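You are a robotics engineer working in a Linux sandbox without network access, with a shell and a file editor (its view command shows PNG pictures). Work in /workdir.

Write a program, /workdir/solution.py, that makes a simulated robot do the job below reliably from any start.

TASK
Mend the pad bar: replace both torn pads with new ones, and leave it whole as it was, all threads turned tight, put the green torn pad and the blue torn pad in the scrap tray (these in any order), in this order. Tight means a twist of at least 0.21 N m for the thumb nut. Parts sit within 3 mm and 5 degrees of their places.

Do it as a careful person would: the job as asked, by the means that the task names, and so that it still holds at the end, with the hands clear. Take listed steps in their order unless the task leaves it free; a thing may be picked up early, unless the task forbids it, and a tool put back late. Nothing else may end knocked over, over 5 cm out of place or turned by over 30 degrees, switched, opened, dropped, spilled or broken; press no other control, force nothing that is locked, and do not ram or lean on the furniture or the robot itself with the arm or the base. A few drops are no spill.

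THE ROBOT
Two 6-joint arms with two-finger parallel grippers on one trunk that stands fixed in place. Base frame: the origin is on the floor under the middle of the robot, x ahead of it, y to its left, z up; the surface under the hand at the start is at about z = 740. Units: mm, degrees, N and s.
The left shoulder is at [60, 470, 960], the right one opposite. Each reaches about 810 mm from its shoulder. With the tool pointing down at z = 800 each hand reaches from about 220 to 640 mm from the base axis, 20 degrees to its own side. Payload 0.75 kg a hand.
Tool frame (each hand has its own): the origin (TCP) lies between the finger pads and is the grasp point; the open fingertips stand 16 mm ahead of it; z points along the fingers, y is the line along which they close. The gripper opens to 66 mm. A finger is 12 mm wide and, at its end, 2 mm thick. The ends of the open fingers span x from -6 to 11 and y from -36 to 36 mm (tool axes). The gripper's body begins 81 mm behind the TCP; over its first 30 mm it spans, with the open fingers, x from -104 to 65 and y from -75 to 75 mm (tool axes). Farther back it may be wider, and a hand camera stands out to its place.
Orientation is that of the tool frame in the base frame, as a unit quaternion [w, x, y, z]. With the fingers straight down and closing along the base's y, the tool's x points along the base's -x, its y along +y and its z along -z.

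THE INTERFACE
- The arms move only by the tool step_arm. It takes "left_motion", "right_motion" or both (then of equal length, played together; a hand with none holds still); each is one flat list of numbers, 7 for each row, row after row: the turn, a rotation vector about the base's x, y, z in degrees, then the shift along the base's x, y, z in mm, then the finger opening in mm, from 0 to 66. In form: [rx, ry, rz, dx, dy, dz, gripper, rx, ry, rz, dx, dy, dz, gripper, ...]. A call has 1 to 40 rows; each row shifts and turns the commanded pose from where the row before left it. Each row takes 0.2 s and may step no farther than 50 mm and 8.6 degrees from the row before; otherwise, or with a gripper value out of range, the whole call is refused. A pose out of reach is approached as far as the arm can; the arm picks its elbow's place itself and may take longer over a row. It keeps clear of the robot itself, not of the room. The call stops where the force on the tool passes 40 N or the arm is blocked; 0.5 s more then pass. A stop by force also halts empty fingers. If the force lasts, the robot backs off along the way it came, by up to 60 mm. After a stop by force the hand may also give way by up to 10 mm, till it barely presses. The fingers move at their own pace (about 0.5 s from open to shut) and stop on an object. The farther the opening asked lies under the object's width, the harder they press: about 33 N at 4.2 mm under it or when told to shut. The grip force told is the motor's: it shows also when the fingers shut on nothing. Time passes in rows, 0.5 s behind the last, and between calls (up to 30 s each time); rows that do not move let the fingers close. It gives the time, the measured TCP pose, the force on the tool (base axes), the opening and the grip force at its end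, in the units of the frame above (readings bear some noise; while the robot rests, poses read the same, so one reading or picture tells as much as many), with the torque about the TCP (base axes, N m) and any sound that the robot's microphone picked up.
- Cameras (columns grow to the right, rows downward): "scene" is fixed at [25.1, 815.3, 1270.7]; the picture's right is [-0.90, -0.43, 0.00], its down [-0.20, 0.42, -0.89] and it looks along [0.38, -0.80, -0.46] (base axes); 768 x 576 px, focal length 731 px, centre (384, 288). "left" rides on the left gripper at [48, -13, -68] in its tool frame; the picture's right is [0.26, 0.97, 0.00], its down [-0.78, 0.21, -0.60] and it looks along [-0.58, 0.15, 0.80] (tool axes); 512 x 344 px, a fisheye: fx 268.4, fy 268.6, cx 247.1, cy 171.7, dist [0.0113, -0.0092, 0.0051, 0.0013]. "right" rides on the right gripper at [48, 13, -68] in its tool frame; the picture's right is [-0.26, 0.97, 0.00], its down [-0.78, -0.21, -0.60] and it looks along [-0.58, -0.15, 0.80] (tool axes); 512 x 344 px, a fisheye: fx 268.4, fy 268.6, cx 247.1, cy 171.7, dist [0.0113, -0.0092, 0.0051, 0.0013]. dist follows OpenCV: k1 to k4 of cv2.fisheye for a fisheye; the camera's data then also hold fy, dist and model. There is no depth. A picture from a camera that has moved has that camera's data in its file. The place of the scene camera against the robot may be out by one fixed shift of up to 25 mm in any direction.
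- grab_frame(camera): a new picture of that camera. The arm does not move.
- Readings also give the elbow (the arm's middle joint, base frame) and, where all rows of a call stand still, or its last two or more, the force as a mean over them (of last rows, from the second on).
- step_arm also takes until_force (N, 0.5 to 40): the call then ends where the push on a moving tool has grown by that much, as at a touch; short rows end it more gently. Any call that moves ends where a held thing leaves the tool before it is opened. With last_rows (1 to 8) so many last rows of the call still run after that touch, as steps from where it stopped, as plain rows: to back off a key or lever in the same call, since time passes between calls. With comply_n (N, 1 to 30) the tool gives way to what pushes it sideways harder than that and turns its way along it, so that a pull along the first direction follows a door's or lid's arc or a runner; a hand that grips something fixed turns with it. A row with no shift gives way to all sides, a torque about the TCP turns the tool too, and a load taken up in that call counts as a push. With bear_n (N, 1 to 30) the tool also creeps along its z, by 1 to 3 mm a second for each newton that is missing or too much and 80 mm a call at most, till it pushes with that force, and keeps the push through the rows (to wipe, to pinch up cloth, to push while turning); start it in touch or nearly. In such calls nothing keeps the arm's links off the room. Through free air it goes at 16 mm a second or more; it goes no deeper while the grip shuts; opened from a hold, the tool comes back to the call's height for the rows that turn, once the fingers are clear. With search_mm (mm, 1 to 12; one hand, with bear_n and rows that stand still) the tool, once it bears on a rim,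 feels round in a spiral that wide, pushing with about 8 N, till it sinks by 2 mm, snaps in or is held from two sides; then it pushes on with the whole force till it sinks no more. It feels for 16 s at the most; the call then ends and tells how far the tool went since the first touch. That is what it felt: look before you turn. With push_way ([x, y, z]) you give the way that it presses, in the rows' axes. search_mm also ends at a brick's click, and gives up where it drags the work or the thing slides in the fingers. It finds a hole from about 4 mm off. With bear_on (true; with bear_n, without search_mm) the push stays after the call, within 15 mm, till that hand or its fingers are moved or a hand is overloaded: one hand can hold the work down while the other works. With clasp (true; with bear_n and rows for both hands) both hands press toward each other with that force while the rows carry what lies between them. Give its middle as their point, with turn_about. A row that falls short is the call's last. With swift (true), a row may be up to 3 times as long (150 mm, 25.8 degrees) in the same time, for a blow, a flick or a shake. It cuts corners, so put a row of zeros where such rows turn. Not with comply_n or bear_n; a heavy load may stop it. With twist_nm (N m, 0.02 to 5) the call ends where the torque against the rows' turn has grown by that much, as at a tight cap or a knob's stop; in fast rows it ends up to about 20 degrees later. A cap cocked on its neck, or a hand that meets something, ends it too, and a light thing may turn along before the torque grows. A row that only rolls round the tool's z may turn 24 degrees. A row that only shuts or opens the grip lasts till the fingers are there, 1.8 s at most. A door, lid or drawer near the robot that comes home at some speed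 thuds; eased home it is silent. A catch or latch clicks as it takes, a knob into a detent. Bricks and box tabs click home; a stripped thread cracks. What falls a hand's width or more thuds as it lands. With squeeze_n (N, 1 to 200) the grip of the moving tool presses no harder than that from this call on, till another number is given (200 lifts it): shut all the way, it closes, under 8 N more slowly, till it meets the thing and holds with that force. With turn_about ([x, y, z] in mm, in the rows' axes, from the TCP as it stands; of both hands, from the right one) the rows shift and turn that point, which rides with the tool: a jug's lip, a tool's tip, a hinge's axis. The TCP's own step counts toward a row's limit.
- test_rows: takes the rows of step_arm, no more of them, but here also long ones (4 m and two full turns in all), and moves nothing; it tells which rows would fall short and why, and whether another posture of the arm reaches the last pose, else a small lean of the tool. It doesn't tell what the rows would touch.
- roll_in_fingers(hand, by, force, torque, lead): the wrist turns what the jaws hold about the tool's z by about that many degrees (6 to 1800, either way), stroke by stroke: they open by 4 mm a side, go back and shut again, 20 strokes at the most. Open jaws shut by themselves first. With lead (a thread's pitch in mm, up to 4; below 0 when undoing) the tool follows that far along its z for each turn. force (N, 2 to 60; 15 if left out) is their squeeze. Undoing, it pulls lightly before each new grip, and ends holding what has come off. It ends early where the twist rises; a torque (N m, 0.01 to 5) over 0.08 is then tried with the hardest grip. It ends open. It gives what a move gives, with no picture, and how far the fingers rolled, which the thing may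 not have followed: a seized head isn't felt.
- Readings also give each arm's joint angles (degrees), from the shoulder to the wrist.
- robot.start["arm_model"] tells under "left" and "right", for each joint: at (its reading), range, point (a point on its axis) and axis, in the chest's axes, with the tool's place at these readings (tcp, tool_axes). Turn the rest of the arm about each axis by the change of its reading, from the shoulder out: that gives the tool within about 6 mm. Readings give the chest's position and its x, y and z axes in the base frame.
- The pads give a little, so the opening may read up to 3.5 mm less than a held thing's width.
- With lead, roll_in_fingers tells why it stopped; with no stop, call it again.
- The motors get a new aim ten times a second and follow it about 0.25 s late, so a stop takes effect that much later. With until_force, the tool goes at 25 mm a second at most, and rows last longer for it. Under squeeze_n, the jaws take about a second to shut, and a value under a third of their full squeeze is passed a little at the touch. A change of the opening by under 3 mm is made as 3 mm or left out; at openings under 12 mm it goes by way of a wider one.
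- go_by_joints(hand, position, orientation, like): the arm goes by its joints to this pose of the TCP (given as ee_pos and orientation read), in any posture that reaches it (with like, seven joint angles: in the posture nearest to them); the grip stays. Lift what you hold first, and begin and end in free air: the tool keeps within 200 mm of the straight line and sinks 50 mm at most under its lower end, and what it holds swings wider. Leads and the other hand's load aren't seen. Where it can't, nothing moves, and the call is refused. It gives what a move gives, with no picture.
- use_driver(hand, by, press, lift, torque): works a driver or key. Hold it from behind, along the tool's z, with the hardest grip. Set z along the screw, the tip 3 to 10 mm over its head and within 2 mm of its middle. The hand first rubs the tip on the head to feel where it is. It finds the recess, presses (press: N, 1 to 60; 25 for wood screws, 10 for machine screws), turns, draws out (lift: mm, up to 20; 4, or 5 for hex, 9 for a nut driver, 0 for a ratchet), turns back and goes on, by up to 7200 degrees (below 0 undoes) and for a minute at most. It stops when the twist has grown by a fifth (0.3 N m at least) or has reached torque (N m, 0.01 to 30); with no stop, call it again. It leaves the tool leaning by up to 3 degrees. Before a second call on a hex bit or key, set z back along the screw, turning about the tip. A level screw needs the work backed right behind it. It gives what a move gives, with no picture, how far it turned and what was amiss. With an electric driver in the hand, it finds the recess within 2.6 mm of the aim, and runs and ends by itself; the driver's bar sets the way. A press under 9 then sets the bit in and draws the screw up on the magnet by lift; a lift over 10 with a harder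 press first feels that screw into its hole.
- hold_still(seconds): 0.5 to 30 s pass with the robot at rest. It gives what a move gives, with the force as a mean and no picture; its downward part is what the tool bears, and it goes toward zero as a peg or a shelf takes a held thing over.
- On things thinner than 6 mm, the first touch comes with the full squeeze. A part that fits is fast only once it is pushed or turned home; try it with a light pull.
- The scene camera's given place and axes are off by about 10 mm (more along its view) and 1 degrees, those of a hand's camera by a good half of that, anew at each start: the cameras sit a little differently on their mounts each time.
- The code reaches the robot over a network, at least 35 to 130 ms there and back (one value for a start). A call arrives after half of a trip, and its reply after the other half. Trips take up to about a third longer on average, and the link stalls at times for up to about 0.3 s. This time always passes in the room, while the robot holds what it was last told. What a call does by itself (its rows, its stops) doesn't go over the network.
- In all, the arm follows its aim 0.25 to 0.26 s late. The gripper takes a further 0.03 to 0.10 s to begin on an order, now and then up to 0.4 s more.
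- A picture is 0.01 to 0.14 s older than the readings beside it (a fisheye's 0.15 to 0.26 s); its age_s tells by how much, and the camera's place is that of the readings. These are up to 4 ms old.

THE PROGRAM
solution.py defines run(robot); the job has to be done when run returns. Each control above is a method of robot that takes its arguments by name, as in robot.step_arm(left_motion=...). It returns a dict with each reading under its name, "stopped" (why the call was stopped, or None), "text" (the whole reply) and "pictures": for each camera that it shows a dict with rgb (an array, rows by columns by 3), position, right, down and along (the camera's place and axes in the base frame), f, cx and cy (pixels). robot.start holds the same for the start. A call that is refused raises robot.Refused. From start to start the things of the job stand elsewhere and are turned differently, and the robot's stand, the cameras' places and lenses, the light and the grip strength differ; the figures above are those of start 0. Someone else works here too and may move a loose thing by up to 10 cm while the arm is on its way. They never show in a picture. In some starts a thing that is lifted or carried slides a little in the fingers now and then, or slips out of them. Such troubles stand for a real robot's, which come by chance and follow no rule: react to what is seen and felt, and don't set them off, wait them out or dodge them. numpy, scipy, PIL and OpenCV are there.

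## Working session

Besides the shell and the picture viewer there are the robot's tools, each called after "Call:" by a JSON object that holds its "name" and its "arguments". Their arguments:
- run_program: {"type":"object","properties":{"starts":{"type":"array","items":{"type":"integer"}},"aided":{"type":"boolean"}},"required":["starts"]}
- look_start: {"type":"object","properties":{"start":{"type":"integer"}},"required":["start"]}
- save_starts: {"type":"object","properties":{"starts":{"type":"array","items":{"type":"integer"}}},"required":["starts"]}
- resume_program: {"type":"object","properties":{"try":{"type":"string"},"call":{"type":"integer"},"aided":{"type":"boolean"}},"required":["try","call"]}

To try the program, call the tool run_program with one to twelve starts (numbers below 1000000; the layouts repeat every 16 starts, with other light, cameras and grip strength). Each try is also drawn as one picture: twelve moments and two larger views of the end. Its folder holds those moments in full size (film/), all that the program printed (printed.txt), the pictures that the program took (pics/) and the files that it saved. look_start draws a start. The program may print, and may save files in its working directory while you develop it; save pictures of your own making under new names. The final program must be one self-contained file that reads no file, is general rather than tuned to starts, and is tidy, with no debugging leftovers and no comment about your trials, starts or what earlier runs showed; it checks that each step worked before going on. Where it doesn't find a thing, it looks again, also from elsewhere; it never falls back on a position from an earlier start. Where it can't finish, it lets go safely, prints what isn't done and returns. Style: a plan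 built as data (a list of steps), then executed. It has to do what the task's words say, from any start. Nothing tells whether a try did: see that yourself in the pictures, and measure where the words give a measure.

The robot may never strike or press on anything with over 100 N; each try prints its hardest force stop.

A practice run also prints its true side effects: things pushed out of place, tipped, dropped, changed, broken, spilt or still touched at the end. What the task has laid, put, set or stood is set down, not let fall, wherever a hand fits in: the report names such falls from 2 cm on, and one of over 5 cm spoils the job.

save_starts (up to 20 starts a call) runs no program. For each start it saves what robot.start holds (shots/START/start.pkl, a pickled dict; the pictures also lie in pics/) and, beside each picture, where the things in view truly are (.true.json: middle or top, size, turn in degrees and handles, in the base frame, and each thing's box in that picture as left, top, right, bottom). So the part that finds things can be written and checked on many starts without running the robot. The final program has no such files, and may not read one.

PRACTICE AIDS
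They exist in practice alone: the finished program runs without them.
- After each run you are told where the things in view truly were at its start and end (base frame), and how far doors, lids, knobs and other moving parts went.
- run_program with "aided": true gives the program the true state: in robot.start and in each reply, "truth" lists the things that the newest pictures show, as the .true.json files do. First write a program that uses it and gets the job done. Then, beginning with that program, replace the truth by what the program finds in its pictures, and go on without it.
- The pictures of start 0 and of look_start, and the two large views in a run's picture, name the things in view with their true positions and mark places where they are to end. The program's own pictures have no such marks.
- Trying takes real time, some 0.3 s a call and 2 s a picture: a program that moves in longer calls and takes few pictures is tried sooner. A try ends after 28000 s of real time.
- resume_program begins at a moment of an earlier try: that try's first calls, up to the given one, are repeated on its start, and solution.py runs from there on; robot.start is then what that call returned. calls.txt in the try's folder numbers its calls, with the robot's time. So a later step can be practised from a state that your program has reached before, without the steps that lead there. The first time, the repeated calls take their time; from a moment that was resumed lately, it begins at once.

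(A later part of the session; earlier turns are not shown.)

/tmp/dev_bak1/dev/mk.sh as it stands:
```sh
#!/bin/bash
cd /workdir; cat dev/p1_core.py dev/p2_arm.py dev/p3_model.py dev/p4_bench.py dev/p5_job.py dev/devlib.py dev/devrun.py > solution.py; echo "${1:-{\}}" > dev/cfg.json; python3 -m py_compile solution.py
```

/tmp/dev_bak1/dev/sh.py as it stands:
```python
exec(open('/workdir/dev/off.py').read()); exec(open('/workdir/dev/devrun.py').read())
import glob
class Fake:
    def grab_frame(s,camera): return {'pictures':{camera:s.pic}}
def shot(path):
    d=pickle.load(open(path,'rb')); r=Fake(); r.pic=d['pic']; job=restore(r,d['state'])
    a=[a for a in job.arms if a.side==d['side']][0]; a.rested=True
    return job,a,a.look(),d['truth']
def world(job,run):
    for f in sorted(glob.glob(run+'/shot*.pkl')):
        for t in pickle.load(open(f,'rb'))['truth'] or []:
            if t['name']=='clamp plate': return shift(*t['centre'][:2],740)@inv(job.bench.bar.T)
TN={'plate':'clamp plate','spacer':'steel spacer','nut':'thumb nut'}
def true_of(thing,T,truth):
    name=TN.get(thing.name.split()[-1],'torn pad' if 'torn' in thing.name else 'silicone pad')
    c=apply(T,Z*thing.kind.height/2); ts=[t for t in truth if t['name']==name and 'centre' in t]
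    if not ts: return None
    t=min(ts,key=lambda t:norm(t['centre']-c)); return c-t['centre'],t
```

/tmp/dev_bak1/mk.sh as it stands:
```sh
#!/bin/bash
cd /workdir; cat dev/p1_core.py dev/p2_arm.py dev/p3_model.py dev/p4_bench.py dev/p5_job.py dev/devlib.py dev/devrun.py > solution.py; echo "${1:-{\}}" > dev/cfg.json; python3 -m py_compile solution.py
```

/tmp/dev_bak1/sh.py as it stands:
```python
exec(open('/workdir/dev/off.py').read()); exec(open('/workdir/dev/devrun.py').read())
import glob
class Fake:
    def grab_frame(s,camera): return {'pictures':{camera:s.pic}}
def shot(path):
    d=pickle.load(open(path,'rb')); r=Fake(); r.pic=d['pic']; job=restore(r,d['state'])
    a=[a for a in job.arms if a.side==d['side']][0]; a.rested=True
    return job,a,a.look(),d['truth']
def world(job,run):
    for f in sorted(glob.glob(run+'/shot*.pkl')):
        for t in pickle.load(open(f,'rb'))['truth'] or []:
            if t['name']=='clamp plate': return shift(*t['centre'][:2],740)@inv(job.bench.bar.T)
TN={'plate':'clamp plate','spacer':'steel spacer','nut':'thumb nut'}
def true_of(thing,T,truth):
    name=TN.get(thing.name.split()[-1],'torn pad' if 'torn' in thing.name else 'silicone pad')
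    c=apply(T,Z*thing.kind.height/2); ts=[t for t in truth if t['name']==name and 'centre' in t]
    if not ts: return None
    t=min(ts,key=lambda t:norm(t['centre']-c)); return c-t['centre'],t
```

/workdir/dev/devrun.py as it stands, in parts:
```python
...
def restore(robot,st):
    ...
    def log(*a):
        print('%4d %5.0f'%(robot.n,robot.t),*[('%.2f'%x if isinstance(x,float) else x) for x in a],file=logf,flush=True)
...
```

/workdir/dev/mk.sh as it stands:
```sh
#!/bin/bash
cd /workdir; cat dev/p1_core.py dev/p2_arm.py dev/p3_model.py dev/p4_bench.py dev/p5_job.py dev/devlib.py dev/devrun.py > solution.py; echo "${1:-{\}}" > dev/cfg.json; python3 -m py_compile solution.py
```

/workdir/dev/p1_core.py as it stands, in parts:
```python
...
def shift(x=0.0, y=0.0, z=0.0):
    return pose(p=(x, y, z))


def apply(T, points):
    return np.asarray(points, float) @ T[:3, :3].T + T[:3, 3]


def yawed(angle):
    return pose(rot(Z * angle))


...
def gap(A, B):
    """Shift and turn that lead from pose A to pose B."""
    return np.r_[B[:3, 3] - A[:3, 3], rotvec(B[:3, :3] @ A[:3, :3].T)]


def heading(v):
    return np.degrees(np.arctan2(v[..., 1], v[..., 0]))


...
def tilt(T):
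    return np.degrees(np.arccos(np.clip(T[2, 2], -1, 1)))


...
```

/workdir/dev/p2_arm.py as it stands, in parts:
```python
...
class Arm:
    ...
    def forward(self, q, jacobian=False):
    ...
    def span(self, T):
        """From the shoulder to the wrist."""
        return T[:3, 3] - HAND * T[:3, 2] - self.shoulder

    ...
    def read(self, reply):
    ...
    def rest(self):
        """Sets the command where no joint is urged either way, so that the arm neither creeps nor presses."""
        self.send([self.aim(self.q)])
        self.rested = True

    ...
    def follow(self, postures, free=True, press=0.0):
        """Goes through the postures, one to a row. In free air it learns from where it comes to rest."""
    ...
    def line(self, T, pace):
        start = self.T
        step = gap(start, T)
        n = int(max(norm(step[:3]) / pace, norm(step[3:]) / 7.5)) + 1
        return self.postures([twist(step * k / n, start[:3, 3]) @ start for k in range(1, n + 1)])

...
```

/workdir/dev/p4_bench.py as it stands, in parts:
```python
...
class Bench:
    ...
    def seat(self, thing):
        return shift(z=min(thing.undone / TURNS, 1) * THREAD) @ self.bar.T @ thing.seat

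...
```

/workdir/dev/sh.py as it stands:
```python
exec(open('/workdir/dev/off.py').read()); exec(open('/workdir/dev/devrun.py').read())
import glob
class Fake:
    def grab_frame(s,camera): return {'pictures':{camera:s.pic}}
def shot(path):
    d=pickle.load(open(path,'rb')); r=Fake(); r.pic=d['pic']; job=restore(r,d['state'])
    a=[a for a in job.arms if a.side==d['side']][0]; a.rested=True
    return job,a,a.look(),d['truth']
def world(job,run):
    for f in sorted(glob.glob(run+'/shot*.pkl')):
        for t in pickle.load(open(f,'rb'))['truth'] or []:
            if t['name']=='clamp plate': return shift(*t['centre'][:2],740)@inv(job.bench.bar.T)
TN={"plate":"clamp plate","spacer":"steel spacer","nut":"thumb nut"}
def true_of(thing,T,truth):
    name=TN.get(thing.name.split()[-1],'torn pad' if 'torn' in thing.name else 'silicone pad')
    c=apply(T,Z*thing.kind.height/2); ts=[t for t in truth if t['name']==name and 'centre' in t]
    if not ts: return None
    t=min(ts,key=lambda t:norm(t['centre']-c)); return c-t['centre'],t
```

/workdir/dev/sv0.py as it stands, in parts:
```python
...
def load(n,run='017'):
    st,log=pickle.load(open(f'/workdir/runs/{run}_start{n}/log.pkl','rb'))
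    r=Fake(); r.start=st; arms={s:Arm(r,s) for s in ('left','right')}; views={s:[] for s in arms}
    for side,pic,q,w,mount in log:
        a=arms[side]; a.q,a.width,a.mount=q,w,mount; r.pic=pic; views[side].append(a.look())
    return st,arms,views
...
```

Call:
{"name": "run_program", "arguments": {"starts": [48,49,50,53,54,56,58,61], "aided": true}}

```text
start 48: the program ran to its end; ended at 365 s after 209 calls; force stops 0; side effects: pb nut is still touched; picture: runs/036_start48/film.png
truly, at the start (base frame, mm): silicone pad middle [280.0, 40.0, 763.0], turned 159.0 degrees; silicone pad middle [435.0, 232.0, 783.0], turned -90.0 degrees; silicone pad middle [435.0, 168.0, 783.0], turned -90.0 degrees; silicone pad middle [365.0, -190.0, 763.0], turned 163.0 degrees; clamp plate middle [435.0, 200.0, 776.0], turned -90.0 degrees; steel spacer middle [435.0, 342.0, 792.0], turned -90.0 degrees; steel spacer middle [435.0, 58.0, 792.0], turned -90.0 degrees; thumb nut middle [435.0, 342.0, 813.0], turned -90.0 degrees; thumb nut middle [435.0, 58.0, 813.0], turned -90.0 degrees; torn pad middle [435.0, 296.0, 783.0], turned -90.0 degrees; torn pad middle [435.0, 104.0, 783.0], turned -90.0 degrees; scrap tray top [510.0, -125.0, 744.0], turned -90.0 degrees; scrap tray middle [510.0, -125.0, 755.0], turned -90.0 degrees; pad bar leaflet middle [668.0, 259.0, 873.0], turned -86.0 degrees
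truly, at the end (base frame, mm): silicone pad middle [280.0, 40.0, 763.0], turned 159.0 degrees; silicone pad middle [435.0, 232.0, 783.0], turned -90.0 degrees; silicone pad middle [435.0, 168.0, 783.0], turned -90.0 degrees; silicone pad middle [365.0, -190.0, 763.0], turned 163.0 degrees; clamp plate middle [435.0, 200.0, 776.0], turned -90.0 degrees; steel spacer middle [326.0, 316.0, 752.0], turned -91.0 degrees; steel spacer middle [435.0, 58.0, 792.0], turned -90.0 degrees; thumb nut middle [402.0, 442.0, 749.0], turned 54.0 degrees; thumb nut middle [436.0, 57.0, 985.0], turned 31.0 degrees; torn pad middle [435.0, 296.0, 783.0], turned -90.0 degrees; torn pad middle [435.0, 104.0, 783.0], turned -90.0 degrees; scrap tray top [510.0, -125.0, 744.0], turned -90.0 degrees; scrap tray middle [510.0, -125.0, 755.0], turned -90.0 degrees; pad bar leaflet middle [668.0, 259.0, 873.0], turned -86.0 degrees
unscrew right nut: there is no place for the right nut
unscrew right nut: there is no place for the right nut
unscrew right nut: there is no place for the right nut
unscrew right nut: there is no place for the right nut
unscrew right nut: there is no place for the right nut
FAILED 3 ('unscrew', 'right nut') 209
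steps 3 real 262 s

start 49: the program ran to its end; ended at 359 s after 205 calls; force stops 0; side effects: pb nut is still touched; picture: runs/036_start49/film.png
truly, at the start (base frame, mm): silicone pad middle [594.0, 130.0, 763.0], turned 72.0 degrees; silicone pad middle [485.0, 232.0, 783.0], turned -90.0 degrees; silicone pad middle [485.0, 168.0, 783.0], turned -90.0 degrees; silicone pad middle [407.0, 136.0, 763.0], turned 85.0 degrees; clamp plate middle [485.0, 200.0, 776.0], turned -90.0 degrees; steel spacer middle [485.0, 342.0, 792.0], turned -90.0 degrees; steel spacer middle [485.0, 58.0, 792.0], turned -90.0 degrees; thumb nut middle [485.0, 342.0, 813.0], turned -90.0 degrees; thumb nut middle [485.0, 58.0, 813.0], turned -90.0 degrees; torn pad middle [485.0, 296.0, 783.0], turned -90.0 degrees; torn pad middle [485.0, 104.0, 783.0], turned -90.0 degrees; scrap tray top [422.0, -204.0, 744.0], turned -149.0 degrees; scrap tray middle [422.0, -204.0, 755.0], turned -149.0 degrees
truly, at the end (base frame, mm): silicone pad middle [594.0, 130.0, 763.0], turned 72.0 degrees; silicone pad middle [485.0, 232.0, 783.0], turned -90.0 degrees; silicone pad middle [485.0, 168.0, 783.0], turned -90.0 degrees; silicone pad middle [407.0, 136.0, 763.0], turned 85.0 degrees; clamp plate middle [485.0, 200.0, 776.0], turned -90.0 degrees; steel spacer middle [475.0, 443.0, 752.0], turned -90.0 degrees; steel spacer middle [485.0, 58.0, 792.0], turned -90.0 degrees; thumb nut middle [552.0, 425.0, 749.0], turned 57.0 degrees; thumb nut middle [460.0, 80.0, 988.0], turned -18.0 degrees; torn pad middle [485.0, 296.0, 783.0], turned -90.0 degrees; torn pad middle [485.0, 104.0, 783.0], turned -90.0 degrees; scrap tray top [422.0, -204.0,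 744.0], turned -149.0 degrees; scrap tray middle [422.0, -204.0, 755.0], turned -149.0 degrees; pad bar leaflet middle [771.0, 298.0, 873.0], turned -93.0 degrees
unscrew right nut: there is no place for the right nut
unscrew right nut: there is no place for the right nut
unscrew right nut: there is no place for the right nut
unscrew right nut: there is no place for the right nut
unscrew right nut: there is no place for the right nut
FAILED 3 ('unscrew', 'right nut') 205
steps 3 real 264 s

start 50: the program ran to its end; ended at 231 s after 129 calls; force stops 0; side effects: pb nut is still touched; picture: runs/036_start50/film.png
truly, at the start (base frame, mm): silicone pad middle [377.0, 39.0, 763.0], turned -57.0 degrees; silicone pad middle [485.0, 82.0, 783.0], turned -90.0 degrees; silicone pad middle [485.0, 18.0, 783.0], turned -90.0 degrees; silicone pad middle [315.0, -82.0, 763.0], turned -107.0 degrees; clamp plate middle [485.0, 50.0, 776.0], turned -90.0 degrees; steel spacer middle [485.0, 192.0, 792.0], turned -90.0 degrees; steel spacer middle [485.0, -92.0, 792.0], turned -90.0 degrees; thumb nut middle [485.0, 192.0, 813.0], turned -90.0 degrees; thumb nut middle [485.0, -92.0, 813.0], turned -90.0 degrees; torn pad middle [485.0, 146.0, 783.0], turned -90.0 degrees; torn pad middle [485.0, -46.0, 783.0], turned -90.0 degrees; scrap tray top [452.0, -359.0, 744.0], turned -96.0 degrees; pad bar leaflet middle [678.0, 56.0, 873.0], turned -79.0 degrees; scrap tray middle [452.0, -359.0, 755.0], turned -96.0 degrees
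truly, at the end (base frame, mm): silicone pad middle [377.0, 39.0, 763.0], turned -57.0 degrees; silicone pad middle [485.0, 82.0, 783.0], turned -90.0 degrees; silicone pad middle [485.0, 18.0, 783.0], turned -90.0 degrees; silicone pad middle [315.0, -82.0, 763.0], turned -107.0 degrees; clamp plate middle [485.0, 50.0, 776.0], turned -90.0 degrees; steel spacer middle [485.0, 192.0, 792.0], turned -90.0 degrees; steel spacer middle [485.0, -92.0, 792.0], turned -90.0 degrees; thumb nut middle [493.0, 186.0, 986.0], turned 47.0 degrees; thumb nut middle [485.0, -92.0, 813.0], turned -90.0 degrees; torn pad middle [485.0, 146.0, 783.0], turned -90.0 degrees; torn pad middle [485.0, -46.0, 783.0], turned -90.0 degrees; scrap tray top [452.0, -359.0, 744.0], turned -96.0 degrees; scrap tray middle [452.0, -359.0, 755.0], turned -96.0 degrees; pad bar leaflet middle [678.0, 56.0, 873.0], turned -79.0 degrees
unscrew left nut: there is no place for the left nut
unscrew left nut: there is no place for the left nut
unscrew left nut: there is no place for the left nut
unscrew left nut: there is no place for the left nut
unscrew left nut: there is no place for the left nut
FAILED 1 ('unscrew', 'left nut') 129
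steps 1 real 178 s

start 53: the program ran to its end; ended at 222 s after 130 calls; force stops 0; side effects: pb nut is still touched; picture: runs/036_start53/film.png
truly, at the start (base frame, mm): silicone pad middle [339.0, 185.0, 763.0], turned -72.0 degrees; silicone pad middle [435.0, 132.0, 783.0], turned -90.0 degrees; silicone pad middle [435.0, 68.0, 783.0], turned -90.0 degrees; silicone pad middle [310.0, -348.0, 763.0], turned -50.0 degrees; clamp plate middle [435.0, 100.0, 776.0], turned -90.0 degrees; steel spacer middle [435.0, 242.0, 792.0], turned -90.0 degrees; steel spacer middle [435.0, -42.0, 792.0], turned -90.0 degrees; thumb nut middle [435.0, 242.0, 813.0], turned -90.0 degrees; thumb nut middle [435.0, -42.0, 813.0], turned -90.0 degrees; torn pad middle [435.0, 196.0, 783.0], turned -90.0 degrees; torn pad middle [435.0, 4.0, 783.0], turned -90.0 degrees; scrap tray top [510.0, -225.0, 744.0], turned -90.0 degrees; scrap tray middle [510.0, -225.0, 755.0], turned -90.0 degrees; pad bar leaflet middle [606.0, 173.0, 873.0], turned -92.0 degrees
truly, at the end (base frame, mm): silicone pad middle [339.0, 185.0, 763.0], turned -72.0 degrees; silicone pad middle [435.0, 132.0, 783.0], turned -90.0 degrees; silicone pad middle [435.0, 68.0, 783.0], turned -90.0 degrees; silicone pad middle [310.0, -348.0, 763.0], turned -50.0 degrees; clamp plate middle [435.0, 100.0, 776.0], turned -90.0 degrees; steel spacer middle [435.0, 242.0, 792.0], turned -90.0 degrees; steel spacer middle [435.0, -42.0, 792.0], turned -90.0 degrees; thumb nut middle [441.0, 240.0, 983.0], turned 51.0 degrees; thumb nut middle [435.0, -42.0, 813.0], turned -90.0 degrees; torn pad middle [435.0, 196.0, 783.0], turned -90.0 degrees; torn pad middle [435.0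, 4.0, 783.0], turned -90.0 degrees; scrap tray top [510.0, -225.0, 744.0], turned -90.0 degrees; pad bar leaflet middle [606.0, 173.0, 873.0], turned -92.0 degrees; scrap tray middle [510.0, -225.0, 755.0], turned -90.0 degrees
unscrew left nut: there is no place for the left nut
unscrew left nut: there is no place for the left nut
unscrew left nut: there is no place for the left nut
unscrew left nut: there is no place for the left nut
unscrew left nut: there is no place for the left nut
FAILED 1 ('unscrew', 'left nut') 130
steps 1 real 174 s

start 54: the program ran to its end; ended at 221 s after 127 calls; force stops 0; side effects: pb nut is still touched; picture: runs/036_start54/film.png
truly, at the start (base frame, mm): silicone pad middle [230.0, -100.0, 763.0], turned 135.0 degrees; silicone pad middle [335.0, 182.0, 783.0], turned -90.0 degrees; silicone pad middle [335.0, 118.0, 783.0], turned -90.0 degrees; silicone pad middle [439.0, 152.0, 763.0], turned -63.0 degrees; clamp plate middle [335.0, 150.0, 776.0], turned -90.0 degrees; steel spacer middle [335.0, 292.0, 792.0], turned -90.0 degrees; steel spacer middle [335.0, 8.0, 792.0], turned -90.0 degrees; thumb nut middle [335.0, 292.0, 813.0], turned -90.0 degrees; thumb nut middle [335.0, 8.0, 813.0], turned -90.0 degrees; torn pad middle [335.0, 246.0, 783.0], turned -90.0 degrees; torn pad middle [335.0, 54.0, 783.0], turned -90.0 degrees; scrap tray top [326.0, -260.0, 744.0], turned -157.0 degrees; scrap tray middle [326.0, -260.0, 755.0], turned -157.0 degrees; pad bar leaflet middle [597.0, 158.0, 873.0], turned -88.0 degrees
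truly, at the end (base frame, mm): silicone pad middle [230.0, -100.0, 763.0], turned 135.0 degrees; silicone pad middle [335.0, 182.0, 783.0], turned -90.0 degrees; silicone pad middle [335.0, 118.0, 783.0], turned -90.0 degrees; silicone pad middle [439.0, 152.0, 763.0], turned -63.0 degrees; clamp plate middle [335.0, 150.0, 776.0], turned -90.0 degrees; steel spacer middle [335.0, 292.0, 792.0], turned -90.0 degrees; steel spacer middle [335.0, 8.0, 792.0], turned -90.0 degrees; thumb nut middle [336.0, 292.0, 979.0], turned 51.0 degrees; thumb nut middle [335.0, 8.0, 813.0], turned -90.0 degrees; torn pad middle [335.0, 246.0, 783.0], turned -90.0 degrees; torn pad middle [335.0, 54.0, 783.0], turned -90.0 degrees; scrap tray top [326.0, -260.0, 744.0], turned -157.0 degrees; scrap tray middle [326.0, -260.0, 755.0], turned -157.0 degrees; pad bar leaflet middle [597.0, 158.0, 873.0], turned -88.0 degrees
unscrew left nut: there is no place for the left nut
unscrew left nut: there is no place for the left nut
unscrew left nut: there is no place for the left nut
unscrew left nut: there is no place for the left nut
unscrew left nut: there is no place for the left nut
FAILED 1 ('unscrew', 'left nut') 127
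steps 1 real 172 s

start 56: the program ran to its end; ended at 601 s after 361 calls; force stops 0; side effects: pb nut is still touched; picture: runs/036_start56/film.png
truly, at the start (base frame, mm): silicone pad middle [401.0, 183.0, 763.0], turned 43.0 degrees; silicone pad middle [535.0, 232.0, 783.0], turned -90.0 degrees; silicone pad middle [535.0, 168.0, 783.0], turned -90.0 degrees; silicone pad middle [476.0, -139.0, 763.0], turned 162.0 degrees; clamp plate middle [535.0, 200.0, 776.0], turned -90.0 degrees; steel spacer middle [535.0, 342.0, 792.0], turned -90.0 degrees; steel spacer middle [535.0, 58.0, 792.0], turned -90.0 degrees; thumb nut middle [535.0, 342.0, 813.0], turned -90.0 degrees; thumb nut middle [535.0, 58.0, 813.0], turned -90.0 degrees; torn pad middle [535.0, 296.0, 783.0], turned -90.0 degrees; torn pad middle [535.0, 104.0, 783.0], turned -90.0 degrees; scrap tray top [610.0, -125.0, 744.0], turned -90.0 degrees; scrap tray middle [610.0, -125.0, 755.0], turned -90.0 degrees
truly, at the end (base frame, mm): silicone pad middle [401.0, 183.0, 763.0], turned 43.0 degrees; silicone pad middle [535.0, 232.0, 783.0], turned -90.0 degrees; silicone pad middle [535.0, 168.0, 783.0], turned -90.0 degrees; silicone pad middle [476.0, -139.0, 763.0], turned 162.0 degrees; clamp plate middle [535.0, 200.0, 776.0], turned -90.0 degrees; steel spacer middle [421.0, 326.0, 752.0], turned -95.0 degrees; steel spacer middle [535.0, 58.0, 792.0], turned -90.0 degrees; thumb nut middle [487.0, 435.0, 749.0], turned 58.0 degrees; thumb nut middle [515.0, 70.0, 986.0], turned -173.0 degrees; torn pad middle [535.0, 296.0, 783.0], turned -90.0 degrees; torn pad middle [535.0, 104.0, 783.0], turned -90.0 degrees; scrap tray top [610.0, -125.0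, 744.0], turned -90.0 degrees; pad bar leaflet middle [725.0, 254.0, 873.0], turned -85.0 degrees; scrap tray middle [610.0, -125.0, 755.0], turned -90.0 degrees
survey: the left camera does not see its fingers
survey: the left camera does not see its fingers
unscrew right nut: there is no place for the right nut
unscrew right nut: there is no place for the right nut
unscrew right nut: there is no place for the right nut
unscrew right nut: there is no place for the right nut
unscrew right nut: there is no place for the right nut
FAILED 3 ('unscrew', 'right nut') 361
steps 3 real 448 s

start 58: the program ran to its end; ended at 1358 s after 853 calls; force stops 0; side effects: none; picture: runs/036_start58/film.png
truly, at the start (base frame, mm): silicone pad middle [448.0, -95.0, 763.0], turned 129.0 degrees; silicone pad middle [535.0, 182.0, 783.0], turned -90.0 degrees; silicone pad middle [535.0, 118.0, 783.0], turned -90.0 degrees; silicone pad middle [470.0, -235.0, 763.0], turned -51.0 degrees; clamp plate middle [535.0, 150.0, 776.0], turned -90.0 degrees; steel spacer middle [535.0, 292.0, 792.0], turned -90.0 degrees; steel spacer middle [535.0, 8.0, 792.0], turned -90.0 degrees; thumb nut middle [535.0, 292.0, 813.0], turned -90.0 degrees; thumb nut middle [535.0, 8.0, 813.0], turned -90.0 degrees; torn pad middle [535.0, 246.0, 783.0], turned -90.0 degrees; torn pad middle [535.0, 54.0, 783.0], turned -90.0 degrees; scrap tray top [610.0, -175.0, 744.0], turned -90.0 degrees; scrap tray middle [610.0, -175.0, 755.0], turned -90.0 degrees
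truly, at the end (base frame, mm): silicone pad middle [535.0, 246.0, 783.0], turned 90.0 degrees; silicone pad middle [535.0, 182.0, 783.0], turned -90.0 degrees; silicone pad middle [535.0, 118.0, 783.0], turned -90.0 degrees; silicone pad middle [536.0, 54.0, 783.0], turned 0.0 degrees; clamp plate middle [535.0, 151.0, 776.0], turned -90.0 degrees; steel spacer middle [536.0, 292.0, 792.0], turned -122.0 degrees; steel spacer middle [545.0, 28.0, 792.0], turned -94.0 degrees; thumb nut middle [611.0, 22.0, 749.0], turned 82.0 degrees; torn pad middle [618.0, 359.0, 763.0], turned -60.0 degrees; scrap tray middle [610.0, -175.0, 755.0], turned -90.0 degrees; pad bar leaflet middle [832.0, 147.0, 873.0], turned -92.0 degrees
unscrew right nut: the fingers did not close on the right nut
unscrew right nut: the right nut is not in the bar
fit right spacer: the right spacer does not go in
fit right spacer: the fingers do not get round the right spacer
fit right spacer: the right spacer is not in the bar
FAILED 12 ('fit', 'right spacer') 853 SystemError('the right spacer is not found')
steps 12 real 962 s

start 61: the program ran to its end; ended at 200 s after 157 calls; force stops 0; side effects: none; picture: runs/036_start61/film.png
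truly, at the start (base frame, mm): silicone pad middle [591.0, -150.0, 763.0], turned 9.0 degrees; silicone pad middle [485.0, 132.0, 783.0], turned -90.0 degrees; silicone pad middle [485.0, 68.0, 783.0], turned -90.0 degrees; silicone pad middle [367.0, 29.0, 763.0], turned 52.0 degrees; clamp plate middle [485.0, 100.0, 776.0], turned -90.0 degrees; steel spacer middle [485.0, 242.0, 792.0], turned -90.0 degrees; steel spacer middle [485.0, -42.0, 792.0], turned -90.0 degrees; thumb nut middle [485.0, 242.0, 813.0], turned -90.0 degrees; thumb nut middle [485.0, -42.0, 813.0], turned -90.0 degrees; torn pad middle [485.0, 196.0, 783.0], turned -90.0 degrees; torn pad middle [485.0, 4.0, 783.0], turned -90.0 degrees; scrap tray top [445.0, -329.0, 744.0], turned 136.0 degrees; scrap tray middle [445.0, -329.0, 755.0], turned 136.0 degrees
truly, at the end (base frame, mm): silicone pad middle [591.0, -150.0, 763.0], turned 9.0 degrees; silicone pad middle [485.0, 132.0, 783.0], turned -90.0 degrees; silicone pad middle [485.0, 68.0, 783.0], turned -90.0 degrees; silicone pad middle [367.0, 29.0, 763.0], turned 52.0 degrees; clamp plate middle [485.0, 100.0, 776.0], turned -90.0 degrees; steel spacer middle [485.0, 242.0, 792.0], turned -90.0 degrees; steel spacer middle [485.0, -42.0, 792.0], turned -90.0 degrees; thumb nut middle [485.0, 242.0, 813.0], turned -90.0 degrees; thumb nut middle [485.0, -42.0, 813.0], turned -90.0 degrees; torn pad middle [485.0, 196.0, 783.0], turned -90.0 degrees; torn pad middle [485.0, 4.0, 783.0], turned -90.0 degrees; scrap tray top [445.0, -329.0, 744.0], turned 136.0 degrees; scrap tray middle [445.0, -329.0, 755.0], turned 136.0 degrees
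survey: the leaflet is nowhere to be seen
survey: the leaflet is nowhere to be seen
survey: the leaflet is nowhere to be seen
survey: the leaflet is nowhere to be seen
survey: the leaflet is nowhere to be seen
FAILED 0 ('survey',) 157
steps 0 real 160 s
```

```bash
cd /workdir; grep -e find -e localise runs/036_start61/log.txt | head -8 | cut -c1-150; cat > dev/mont.py <<'E'
import sys,pickle,glob,cv2,numpy as np
# mont.py out.png cols scale run:call,call ...
ims=[]
for a in sys.argv[4:]:
    run,calls=a.split(':')
    for c in calls.split(','):
        fs=sorted(glob.glob(f'/workdir/runs/{run}/shot*.pkl')); f=min(fs,key=lambda f:abs(int(f[-8:-4])-int(c)))
        im=np.ascontiguousarray(pickle.load(open(f,'rb'))['pic']['rgb'][...,::-1]); k=float(sys.argv[3]); im=cv2.resize(im,None,fx=k,fy=k,interpolation=cv2.INTER_AREA if k<1 else cv2.INTER_CUBIC)
        cv2.putText(im,run[-2:]+' '+f[-8:-4],(3,14),0,.5,(0,255,255),1); ims.append(im)
n=int(sys.argv[2])
while len(ims)%n: ims.append(ims[0]*0)
cv2.imwrite(sys.argv[1],np.vstack([np.hstack(ims[i:i+n]) for i in range(0,len(ims),n)]))
E
ls runs/036_start56/shot* | head -12 | tr '\n' ' ' | sed 's/runs.036_start56.//g'; python3 dev/mont.py /tmp/m.png 3 .75 036_start56:5,8,11,50 036_start61:14,17,20,23,26
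```

```text
  29    38     localise left 28.75
  29    38     localise left None
  29    38     find leaflet 0.65 87 0.25 [ 2.12 -0.38  1.08  0.31 -0.14  1.29]
  61    79     localise left 2.20
  61    79     localise left None
  61    79     find leaflet 0.65 82 0.23 [ 6.09 -2.37 -1.91  0.56  0.04 -0.16]
  93   119     localise left 1.11
  93   119     localise left None
shot0005.pkl shot0008.pkl shot0011.pkl shot0016.pkl shot0019.pkl shot0022.pkl shot0027.pkl shot0030.pkl shot0033.pkl shot0036.pkl shot0039.pkl shot0042.pkl 
```

View /tmp/m.png

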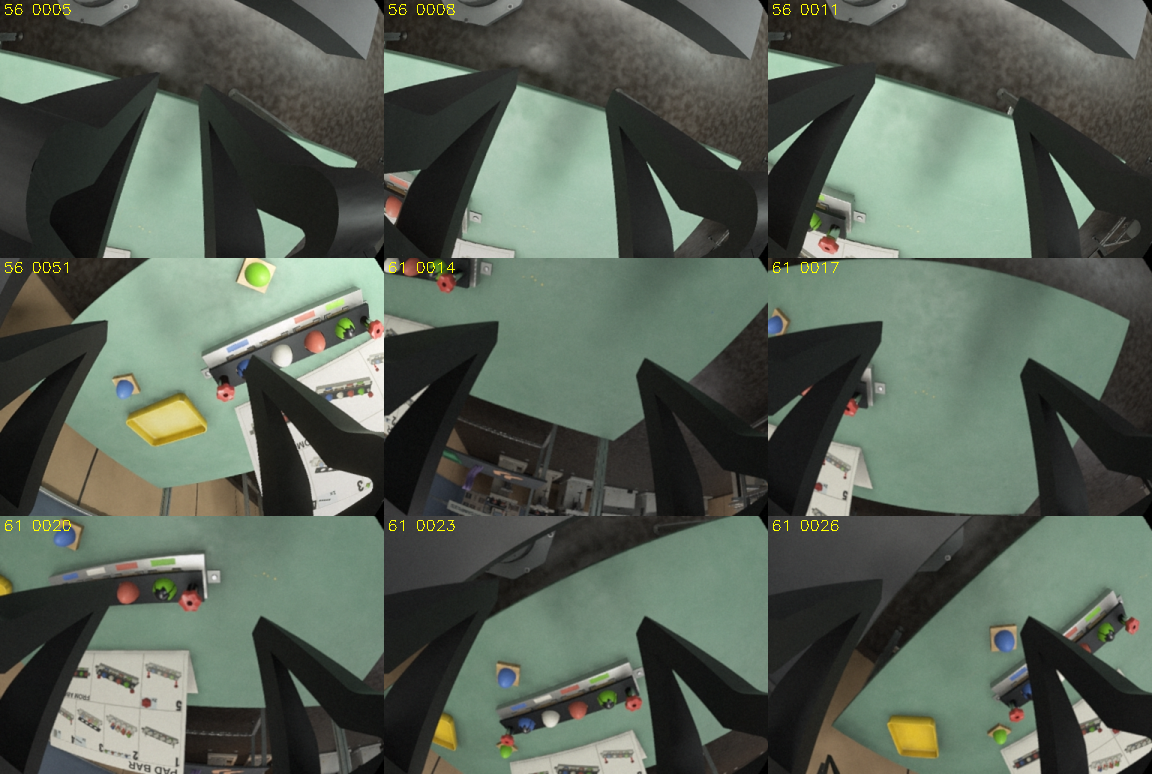

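```bash
cd /workdir; grep -v -e localise -e refit -e find -e flex -e ' hold ' runs/036_start58/log.txt | cut -c1-170 | awk '/ undo /{n++; if(n%5)next} {print}' | sed -n '8,100p'
```

```text
 134   234 ===== 2 remove left spacer
 137   240 seat left spacer [ 0.29 -0.08 -0.97] 0.35
 140   246 take left spacer left [ 0.07 -0.43  1.01 -0.1   0.14 -0.11]
 148   256     vacant left spacer 0.00
 150   260 down left spacer [ 0.62 -0.61 -0.53 -0.22 -0.12 -0.43] [-5.   1.   6.2]
 155   265 ===== 3 unscrew right nut
 158   270 seat right nut [ 0.11 -0.26 -0.36] 0.41
 163   279 undo 16.15 29.80 [-1.73  0.49 18.8 ] -0.00
 183   316 undo 316.15 29.80 [-2.1   0.78 18.13] -0.03
 203   353 undo 616.15 29.60 [-0.82  0.12 18.13] -0.07
 223   390 undo 916.15 29.40 [-0.18 -0.06 16.9 ] -0.11
 245   433 undo 1216.15 29.00 [-1.34  0.46 18.11] 0.09
 265   471 undo 1516.15 29.00 [-1.6   0.58 17.2 ] -0.05
 285   509 undo 1816.15 29.00 [-1.37  0.51 17.99] -0.08
 305   546 undo 2116.15 28.80 [-2.95  1.21 16.76] -0.04
 326   586 TROUBLE the fingers did not close on the right nut
 332   594 TROUBLE the right nut is not in the bar
 344   615 ===== 4 remove right spacer
 347   620 seat right spacer [ 0.01  0.01 -0.11] 0.20
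 350   626 take right spacer left [ 0.97  0.07 -2.26  0.09 -0.02 -0.  ]
 358   637     vacant right spacer 0.00
 362   646 down right spacer [ 0.2  -3.48  0.29 -0.88 -0.15 -0.37] [-6.4  4.5 11.4]
 367   651 ===== 5 remove plate
 370   659 seat plate [ 0.1  -1.23 -0.77] 0.62
 375   668 take plate left [ 0.67  0.08 -0.49  0.28 -0.08  0.44]
 379   672 pull 14 [ 0.13  1.24 17.03  0.8   1.33  0.13]
 382   677 pull 54.00 [-0.03  2.56 51.76  0.9   2.65  0.39]
 389   686     vacant plate 0.00
 391   690 down plate [ 2.04  0.12  2.34  0.18 -0.01 -0.08] [-0.4  1.7 24. ]
 396   695 ===== 6 remove torn green pad
 399   700 seat torn green pad [-0.21  0.31 -0.37] 1.64
 403   708 take torn green pad left [-0.84  0.86 -0.71  0.14  0.17  0.15]
 411   718     vacant torn green pad 0.00
 413   723 down torn green pad [ 0.23  0.89 -1.46  0.11  0.17  0.08] [-0.4  1.   9.5]
 418   728 ===== 7 remove torn blue pad
 421   737 seat torn blue pad [-0.09 -0.08  0.09] 0.82
 424   742 take torn blue pad left [-0.97  0.47 -0.05  0.28 -0.1  -0.1 ]
 432   753     vacant torn blue pad 0.00
 434   757 down torn blue pad [ 0.52 -0.48  0.15 -0.03 -0.34 -0.07] [-0.8  0.4  6.3]
 439   762 ===== 8 fit new blue pad
 449   788 take new blue pad right [-0.01 -0.55 -0.51  0.07  0.17 -0.31]
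 457   797     vacant new blue pad 0.00
 459   802 down new blue pad [ 0.44 -0.16 -0.76  0.09  0.04 -0.39] [-0.7 -1.9  4.8]
 473   828 take new blue pad left [ 1.45  0.54  1.42 -0.16 -0.02  0.22]
 488   849 insert new blue pad [ 0.49 -0.17  7.54] [ 2.03 -1.56  3.33] [ 0.63 -0.48  3.01  0.38  2.08 -0.67]
 495   856 insert new blue pad [0.29 0.29 6.25] [ 0.46 -1.08  1.48] [-0.57 -1.14  0.94 -1.29  1.77 -0.34]
 500   862 seat new blue pad [ 0.73 -0.63 -0.36] 0.73
 500   862 ===== 9 fit new green pad
 509   884 take new green pad right [ 0.65 -1.1   0.54  0.06 -0.24 -0.16]
 517   892     vacant new green pad 0.00
 520   899 down new green pad [ 0.55 -0.57 -0.81  0.13  0.03 -0.21] [-0.2 -1.5  5.2]
 533   922 take new green pad left [ 0.84  0.11 -0.58 -0.26  0.34  0.52]
 548   944 insert new green pad [0.26 0.45 5.74] [-0.64  0.51  2.92] [-0.86  0.49  3.11 -0.57 -0.58  0.57]
 558   957 insert new green pad [0.54 0.01 7.34] [ 0.73 -0.38 -0.93] [ 1.22 -1.21 -0.77 -2.74 -1.6  -0.33]
 563   962 seat new green pad [ 0.48  0.01 -1.03] 0.34
 563   962 ===== 10 fit plate
 569   972 take plate left [ 0.42 -0.8   0.16  0.1   0.09 -0.11]
 584   993 insert plate [-0.32  0.84 47.3 ] [ 0.12  0.19 37.73] [ 0.14  1.09 38.5   0.51  1.09  0.21]
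 587   997 insert plate [-0.32  0.84 47.3 ] [-0.09  0.09  0.47] [-0.7   0.6   1.31  0.25 -0.77  0.1 ]
 592  1002 seat plate [-0.99  0.72  0.46] 0.75
 592  1002 ===== 11 fit left spacer
 599  1014 take left spacer left [-0.15 -1.07 -0.12 -0.16  0.02  0.22]
 614  1033 insert left spacer [-2.45  1.56 35.53] [ 0.23 -0.84 27.39] [ 0.08 -1.23 27.3  -0.2  -0.4  -0.16]
 617  1037 insert left spacer [-2.45  1.56 35.53] [ 1.69 -0.01 -1.18] [ 0.98  0.46 -0.79 -1.32 -1.2  -0.67]
 622  1042 seat left spacer [ 0.35  0.16 -0.55] 0.08
 622  1042 ===== 12 fit right spacer
 632  1060 take right spacer left [-0.09 -2.18  0.66 -0.29 -0.12 -0.14]
 647  1080 insert right spacer [ 1.01  0.82 39.55] [ 1.2  -1.4  34.08] [ 2.19 -1.56 33.44 -0.29  0.22  0.76]
 656  1091 insert right spacer [-0.4   0.15 37.92] [ 0.61 -1.18 35.29] [-0.52 -0.63 35.65 -0.56  0.41  0.66]
 663  1099 insert right spacer [ 0.45 -0.27 38.21] [ 1.3  -1.9  34.89] [ 0.77 -1.64 35.07 -0.12  0.41  0.56]
 670  1106 insert right spacer [ 0.04  0.06 37.89] [ 0.77 -1.63 34.48] [-0.3  -0.12 35.04  0.    0.25  0.44]
 678  1116 insert right spacer [-0.16 -0.08 38.08] [ 0.89 -2.51 34.75] [ 0.15 -1.54 34.98 -0.34  0.63  0.99]
 687  1127 insert right spacer [ 0.34  0.3  38.87] [ 1.16 -1.8  34.11] [-0.49 -0.07 34.84 -0.48 -0.48  0.02]
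 697  1140 insert right spacer [-0.23 -0.   40.89] [ 1.52 -2.24 34.29] [-0.03 -0.93 34.68 -0.28 -0.83 -0.14]
 707  1153 insert right spacer [ 0.77 -0.23 39.01] [ 1.7  -1.72 34.11] [ 0.84 -0.6  34.77 -0.42  0.02  0.9 ]
 716  1164 insert right spacer [ 0.01  0.04 38.34] [ 0.56 -1.52 34.38] [-0.95  0.12 34.67 -0.43  0.04  0.3 ]
 723  1171 insert right spacer [-0.03 -0.1  37.76] [ 1.92 -2.36 34.27] [ 0.88 -0.92 34.64 -0.22 -0.05  0.76]
 733  1184 insert right spacer [-1.06 -0.26 39.8 ] [-0.16 -2.01 33.81] [-1.68 -0.67 34.46  0.02  0.06  0.32]
 740  1191 insert right spacer [-0.04  0.09 38.3 ] [ 1.38 -1.3  34.73] [ 1.32 -0.29 34.16  0.29  0.25  0.79]
 750  1204 insert right spacer [-0.65  0.48 39.29] [ 1.31 -1.77 33.79] [ 0.8  -0.87 34.02  0.16  0.03  0.92]
 758  1213 insert right spacer [ 0.53 -0.19 38.71] [ 1.34 -2.29 33.56] [-0.27 -0.53 34.19 -0.23 -0.32  0.58]
 768  1227 insert right spacer [ 0.41  0.56 39.35] [ 0.99 -0.79 33.34] [-0.71  0.54 34.09 -0.24  0.24  0.82]
 777  1238 insert right spacer [ 0.44  0.02 37.94] [ 1.29 -1.54 33.32] [ 0.17 -0.21 34.16 -0.34 -0.02  0.35]
 778  1239 TROUBLE the right spacer does not go in
 782  1247     vacant right spacer 0.00
 786  1256 down right spacer [ 3.77 -8.51  0.63 -1.7  -0.55 -0.82] [ 3.1 -0.5  3.1]
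 807  1290 TROUBLE the fingers do not get round the right spacer
 818  1308 take right spacer left [-0.22 -1.46  0.09 -0.51  0.03  0.07]
 833  1328 insert right spacer [ 2.95  5.49 37.49] [ 9.49  9.56 25.7 ] [ 9.91 10.74 27.97  2.27 -0.26  3.26]
 836  1332 insert right spacer [ 2.95  5.49 37.49] [10.01 10.08 -2.86] [10.42 11.89 -1.77  0.79 -2.2   2.7 ]
 841  1337 TROUBLE the right spacer is not in the bar
 853  1358 Traceback (most recent call last):
  File "solution.py", line 1552, in run
```

```bash
cd /workdir; cat > /tmp/d.py <<'E'
exec(open('/workdir/dev/sh.py').read())
run='/workdir/runs/036_start58'
for f in sorted(glob.glob(run+'/shot*.pkl')):
    n=int(f[-8:-4])
    if 630<n<842:
        d=pickle.load(open(f,'rb')); job=restore(None,d['state']); a=job.arms[0]
        if n<640: W=world(job,run)
        t=job.things['right spacer']
        if a.load and n%3==0:
            T=W@a.T@a.hold; r=true_of(t,T,d['truth']); print(n,a.lag,apply(T,Z*12),round(tilt(T),1),r and (r[1]['centre'],r[1]['tilt']))
E
python3 /tmp/d.py; grep -e undo runs/036_start58/log.txt | tail -7; python3 dev/mont.py /tmp/m.png 2 1 036_start58:640,647,700,332
```

```text
663 [-0.24  0.77 -1.79 -0.54  1.21  0.7 ] [535.77   6.96 826.91] 0.4 ([533.0, 10.0, 828.0], 1)
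666 [-0.24  0.77 -1.79 -0.54  1.21  0.7 ] [534.72   6.76 843.42] 0.7 ([531.0, 10.0, 844.0], 1)
678 [-0.25  0.72 -1.83 -0.5   1.11  0.59] [535.2    6.86 826.8 ] 0.8 ([532.0, 9.0, 829.0], 1)
681 [-0.25  0.72 -1.83 -0.5   1.11  0.59] [534.96   8.01 843.49] 0.8 ([531.0, 11.0, 845.0], 1)
687 [-0.25  0.83 -2.06 -0.5   1.27  0.48] [535.4    7.57 826.19] 1.0 ([532.0, 11.0, 828.0], 1)
690 [-0.25  0.83 -2.06 -0.5   1.27  0.48] [533.8   10.07 845.45] 1.0 ([530.0, 13.0, 847.0], 2)
723 [-0.16  1.3  -2.99 -0.77  1.98  1.04] [536.5    7.11 826.36] 1.0 ([532.0, 11.0, 828.0], 2)
726 [-0.16  1.3  -2.99 -0.77  1.98  1.04] [534.53   9.97 844.08] 0.2 ([530.0, 14.0, 846.0], 2)
750 [-0.23  1.52 -3.37 -0.67  2.16  0.96] [535.6    7.69 825.87] 0.7 ([531.0, 12.0, 828.0], 1)
753 [-0.23  1.52 -3.37 -0.67  2.16  0.96] [535.92   8.2  844.09] 0.8 ([531.0, 13.0, 847.0], 1)
768 [-0.22  1.83 -3.97 -0.69  2.77  1.01] [534.93   8.59 825.42] 0.7 ([530.0, 14.0, 828.0], 1)
771 [-0.22  1.83 -3.97 -0.69  2.77  1.01] [534.5   10.85 842.83] 0.3 ([529.0, 16.0, 846.0], 1)
777 [-0.26  1.81 -4.23 -0.7   2.9   1.11] [535.6    7.66 825.4 ] 0.7 ([531.0, 13.0, 828.0], 0)
 297   531 undo 1996.15 29.00 [-2.45  1.1  17.07] -0.05
 301   538 undo 2056.15 29.00 [-2.05  0.89 17.56] 0.02
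 305   546 undo 2116.15 28.80 [-2.95  1.21 16.76] -0.04
 309   553 undo 2176.15 28.80 [-3.44  1.26 16.88] -0.05
 313   561 undo 2236.15 28.80 [-2.96  0.99 17.67] -0.06
 317   569 undo 2296.15 29.00 [-3.44  1.34 17.63] -0.09
 323   580 undo 2356.15 27.20 [-3.68  1.31 16.62] -0.06
```

View /tmp/m.png

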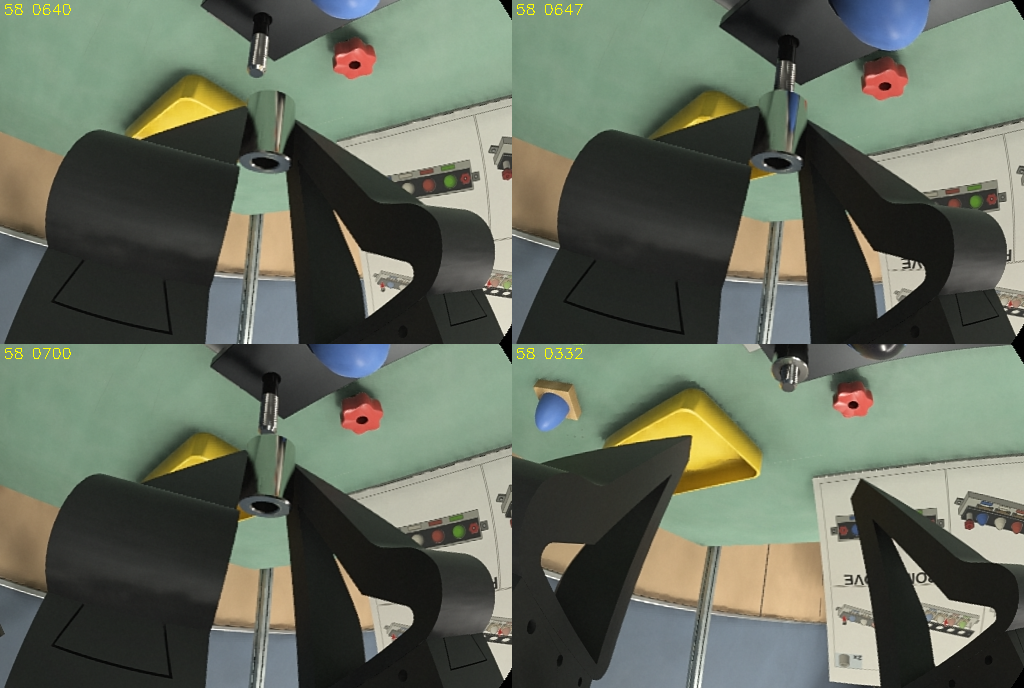

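```bash
cd /workdir; sed -n '641,650p' runs/036_start58/calls.txt | cut -c1-300; cat > /tmp/d.py <<'E'
exec(open('/workdir/dev/sh.py').read())
run='/workdir/runs/036_start58'
last=None
for f in sorted(glob.glob(run+'/shot*.pkl')):
    n=int(f[-8:-4])
    d=pickle.load(open(f,'rb')); job=restore(None,d['state']); a=job.arms[0]
    if d['side']=='left' and (last is None or abs(a.lag-last).max()>.35): print(n,a.lag,a.q.round(0),round(norm(a.span(a.T))),round(norm(a.span(a.command)+a.errors[14:]))); last=a.lag
print(a.limits.T)
E
python3 /tmp/d.py
```

```text
641 1072.1 s step_arm
642 1074.2 s step_arm
643 1076.0 s step_arm
644 1077.8 s step_arm
645 1079.7 s step_arm
646 1080.5 s step_arm
647 1080.6 s grab_frame
648 1082.2 s step_arm
649 1083.0 s step_arm
650 1083.2 s grab_frame
5 [ 0.11 -0.   -0.14  0.    0.14  0.1 ] [  9.  -8. 133.   0.  69.   8.] 297 298
20 [ 0.14  0.32 -0.6   0.    0.31  0.17] [ 30.  -1. 104.  -0.  68.  -0.] 416 420
35 [ 0.16  0.52 -0.95  0.04  0.55  0.02] [26. 40. 65. -4. 76. 71.] 541 543
137 [-0.06  0.1  -0.49  0.07  0.34  0.09] [ 22.  39.  71.  -4.  72. -38.] 525 527
158 [-0.11  0.04 -0.07 -0.02  0.01  0.23] [45. 51. 52. -4. 46.  1.] 568 568
332 [-0.13  0.35 -0.63  0.07  0.35  0.53] [45. 49. 54. -4. 46.  1.] 566 566
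338 [-0.13  0.7  -0.98  0.07  0.7   0.4 ] [45. 53. 32. -4. 97.  2.] 596 598
341 [-0.13  1.05 -1.33  0.07  1.05  0.4 ] [46. 57. 30. -4. 94. 71.] 598 599
347 [-0.15  0.95 -1.72 -0.07  1.14  0.45] [ 42.  52.  53.  10.  47. -25.] 568 571
358 [-0.15  0.57 -1.3  -0.47  0.94  0.91] [ 36.  28. 111.  52.  19. -75.] 390 394
367 [-0.26  0.25 -0.71 -1.52  0.6   1.92] [ 36.  27. 112.  55.  20. -80.] 387 390
370 [-0.26  0.6  -1.06 -1.17  0.95  1.57] [ 35.  55.  44.  -6.  83. -52.] 583 585
379 [-0.21  0.62 -1.58 -0.46  1.06  0.66] [ 36.  59.  42.  -5.  80. -54.] 585 587
396 [-0.16  0.18 -1.04 -0.13  0.8   0.28] [ 18.  13. 128.  -5.  40. -73.] 319 322
478 [-0.28  0.31 -0.84  0.25  0.78  0.2 ] [ 50.  50.  69.  25.  54. 101.] 528 534
488 [-0.28  0.81 -1.73  0.21  1.42  0.18] [ 36.  61.  48.  18.  58. 115.] 573 578
529 [-0.23  0.35 -1.25  0.11  1.1   0.49] [59. 51. 56. -2. 66. -8.] 558 561
541 [-0.07  0.2  -0.87 -0.3   0.76  0.41] [ 23.  44.  69.   5.  68. -70.] 528 533
584 [-0.15  0.5  -1.82 -0.31  0.89  0.31] [ 36.  56.  45.  -5.  80. -55.] 579 583
604 [-0.03  0.23 -1.41 -0.46  1.1   0.65] [ 29.  31. 101.  -4.  50.  -1.] 426 434
614 [-0.11  0.42 -1.65 -0.3   0.73  0.48] [ 22.  41.  73.  -4.  68. -38.] 519 526
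637 [-0.26 -0.05 -0.65 -2.34  0.39  2.53] [ 37.  30. 112.  56.  17. -80.] 386 392
640 [-0.24  0.22 -1.   -1.99  0.69  2.18] [ 42.  51.  55.   8.  44. -23.] 562 566
647 [-0.19  0.63 -1.52 -0.81  1.06  1.09] [ 43.  53.  55.  11.  43. -27.] 563 567
656 [-0.24  0.86 -1.94 -0.56  1.32  0.8 ] [ 42.  53.  55.  11.  44. -27.] 563 568
697 [-0.21  1.1  -2.46 -0.66  1.48  0.64] [ 43.  53.  53.   9.  46. -26.] 565 571
707 [-0.19  1.34 -2.99 -0.7   1.93  0.88] [ 43.  53.  54.  10.  45. -26.] 564 571
750 [-0.23  1.52 -3.37 -0.67  2.16  0.96] [ 43.  53.  54.   9.  46. -25.] 565 572
768 [-0.22  1.83 -3.97 -0.69  2.77  1.01] [ 43.  52.  55.  10.  45. -26.] 562 570
782 [-0.26  1.46 -3.88 -1.05  2.55  1.46] [ 37.  28. 108.  46.  23. -70.] 401 412
791 [-0.13  0.59 -2.83 -2.1   1.58  2.51] [ 37.  27. 107.  52.  23. -77.] 403 416
794 [-0.19  0.88 -3.02 -1.75  1.86  2.16] [42. 28. 77. -8. 75.  5.] 505 517
797 [-0.16  0.98 -2.95 -1.4   1.72  1.81] [ 42.  29.  77.  -6.  76. -57.] 508 518
800 [-0.11  0.71 -2.6  -1.75  1.47  2.16] [ 37.  27. 109.  46.  20. -70.] 395 408
813 [ 0.    0.24 -1.54 -3.55  0.77  4.23] [ 37.  26. 111.  42.  19. -65.] 389 399
823 [-0.07  0.08 -1.55 -4.6   0.86  5.28] [ 37.  30. 111.  61.  17. -85.] 388 398
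833 [-0.07  1.38 -3.3  -2.85  2.38  3.53] [ 42.  53.  56.   7.  43. -23.] 560 568
847 [-0.11  1.73 -3.65 -2.5   2.73  3.18] [46. 50. 37. -9. 95.  8.] 589 598
850 [-0.11  2.08 -3.65 -2.15  3.08  2.83] [46. 55. 36. -9. 92. 78.] 589 600
853 [-0.09  2.43 -4.   -1.8   3.43  2.48] [ 45.  56.  34.  -7.  94. -65.] 593 600
[[-175. -104.    2. -175. -105. -175.]
 [ 175.   70.  178.  175.  126.  175.]]
```

```bash
cd /workdir; cat > dev/x7.py <<'E'
arm=job.arms[0]; thing=arm.load; arm.rested=True
goal=shift(*job.bench.seat(thing)[:3,3])@yawed(heading((arm.T@arm.hold)[:3,0])); hand=goal@inv(arm.hold)
lag0=arm.lag.copy()
def go(z,pace=4):
    path=arm.line(shift(z=z)@hand,pace); arm.follow(path,free=False); return path[-1]-arm.q
for k in range(5):
    a=go(65); b=go(45); log('FREE',a,b,gap(arm.command,arm.forward(arm.q))[:3])
log(robot.last['text'][:100], [l for l in robot.last['text'].split('\n') if not l.startswith(('left_','right_','chest'))])
for k in range(5):
    c=go(28,2); t=[l for l in robot.last['text'].split('\n') if not l.startswith(('left_','right_','chest'))]; arm.rest(); a=go(65); b=go(45); log('TOUCH',c,a,b,gap(arm.command,arm.forward(arm.q))[:3])
log(t)
E
dev/mk.sh '{"resume":"036_start58/shot0640","exec":"/workdir/dev/x7.py"}'
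```

```text
(no output)
```

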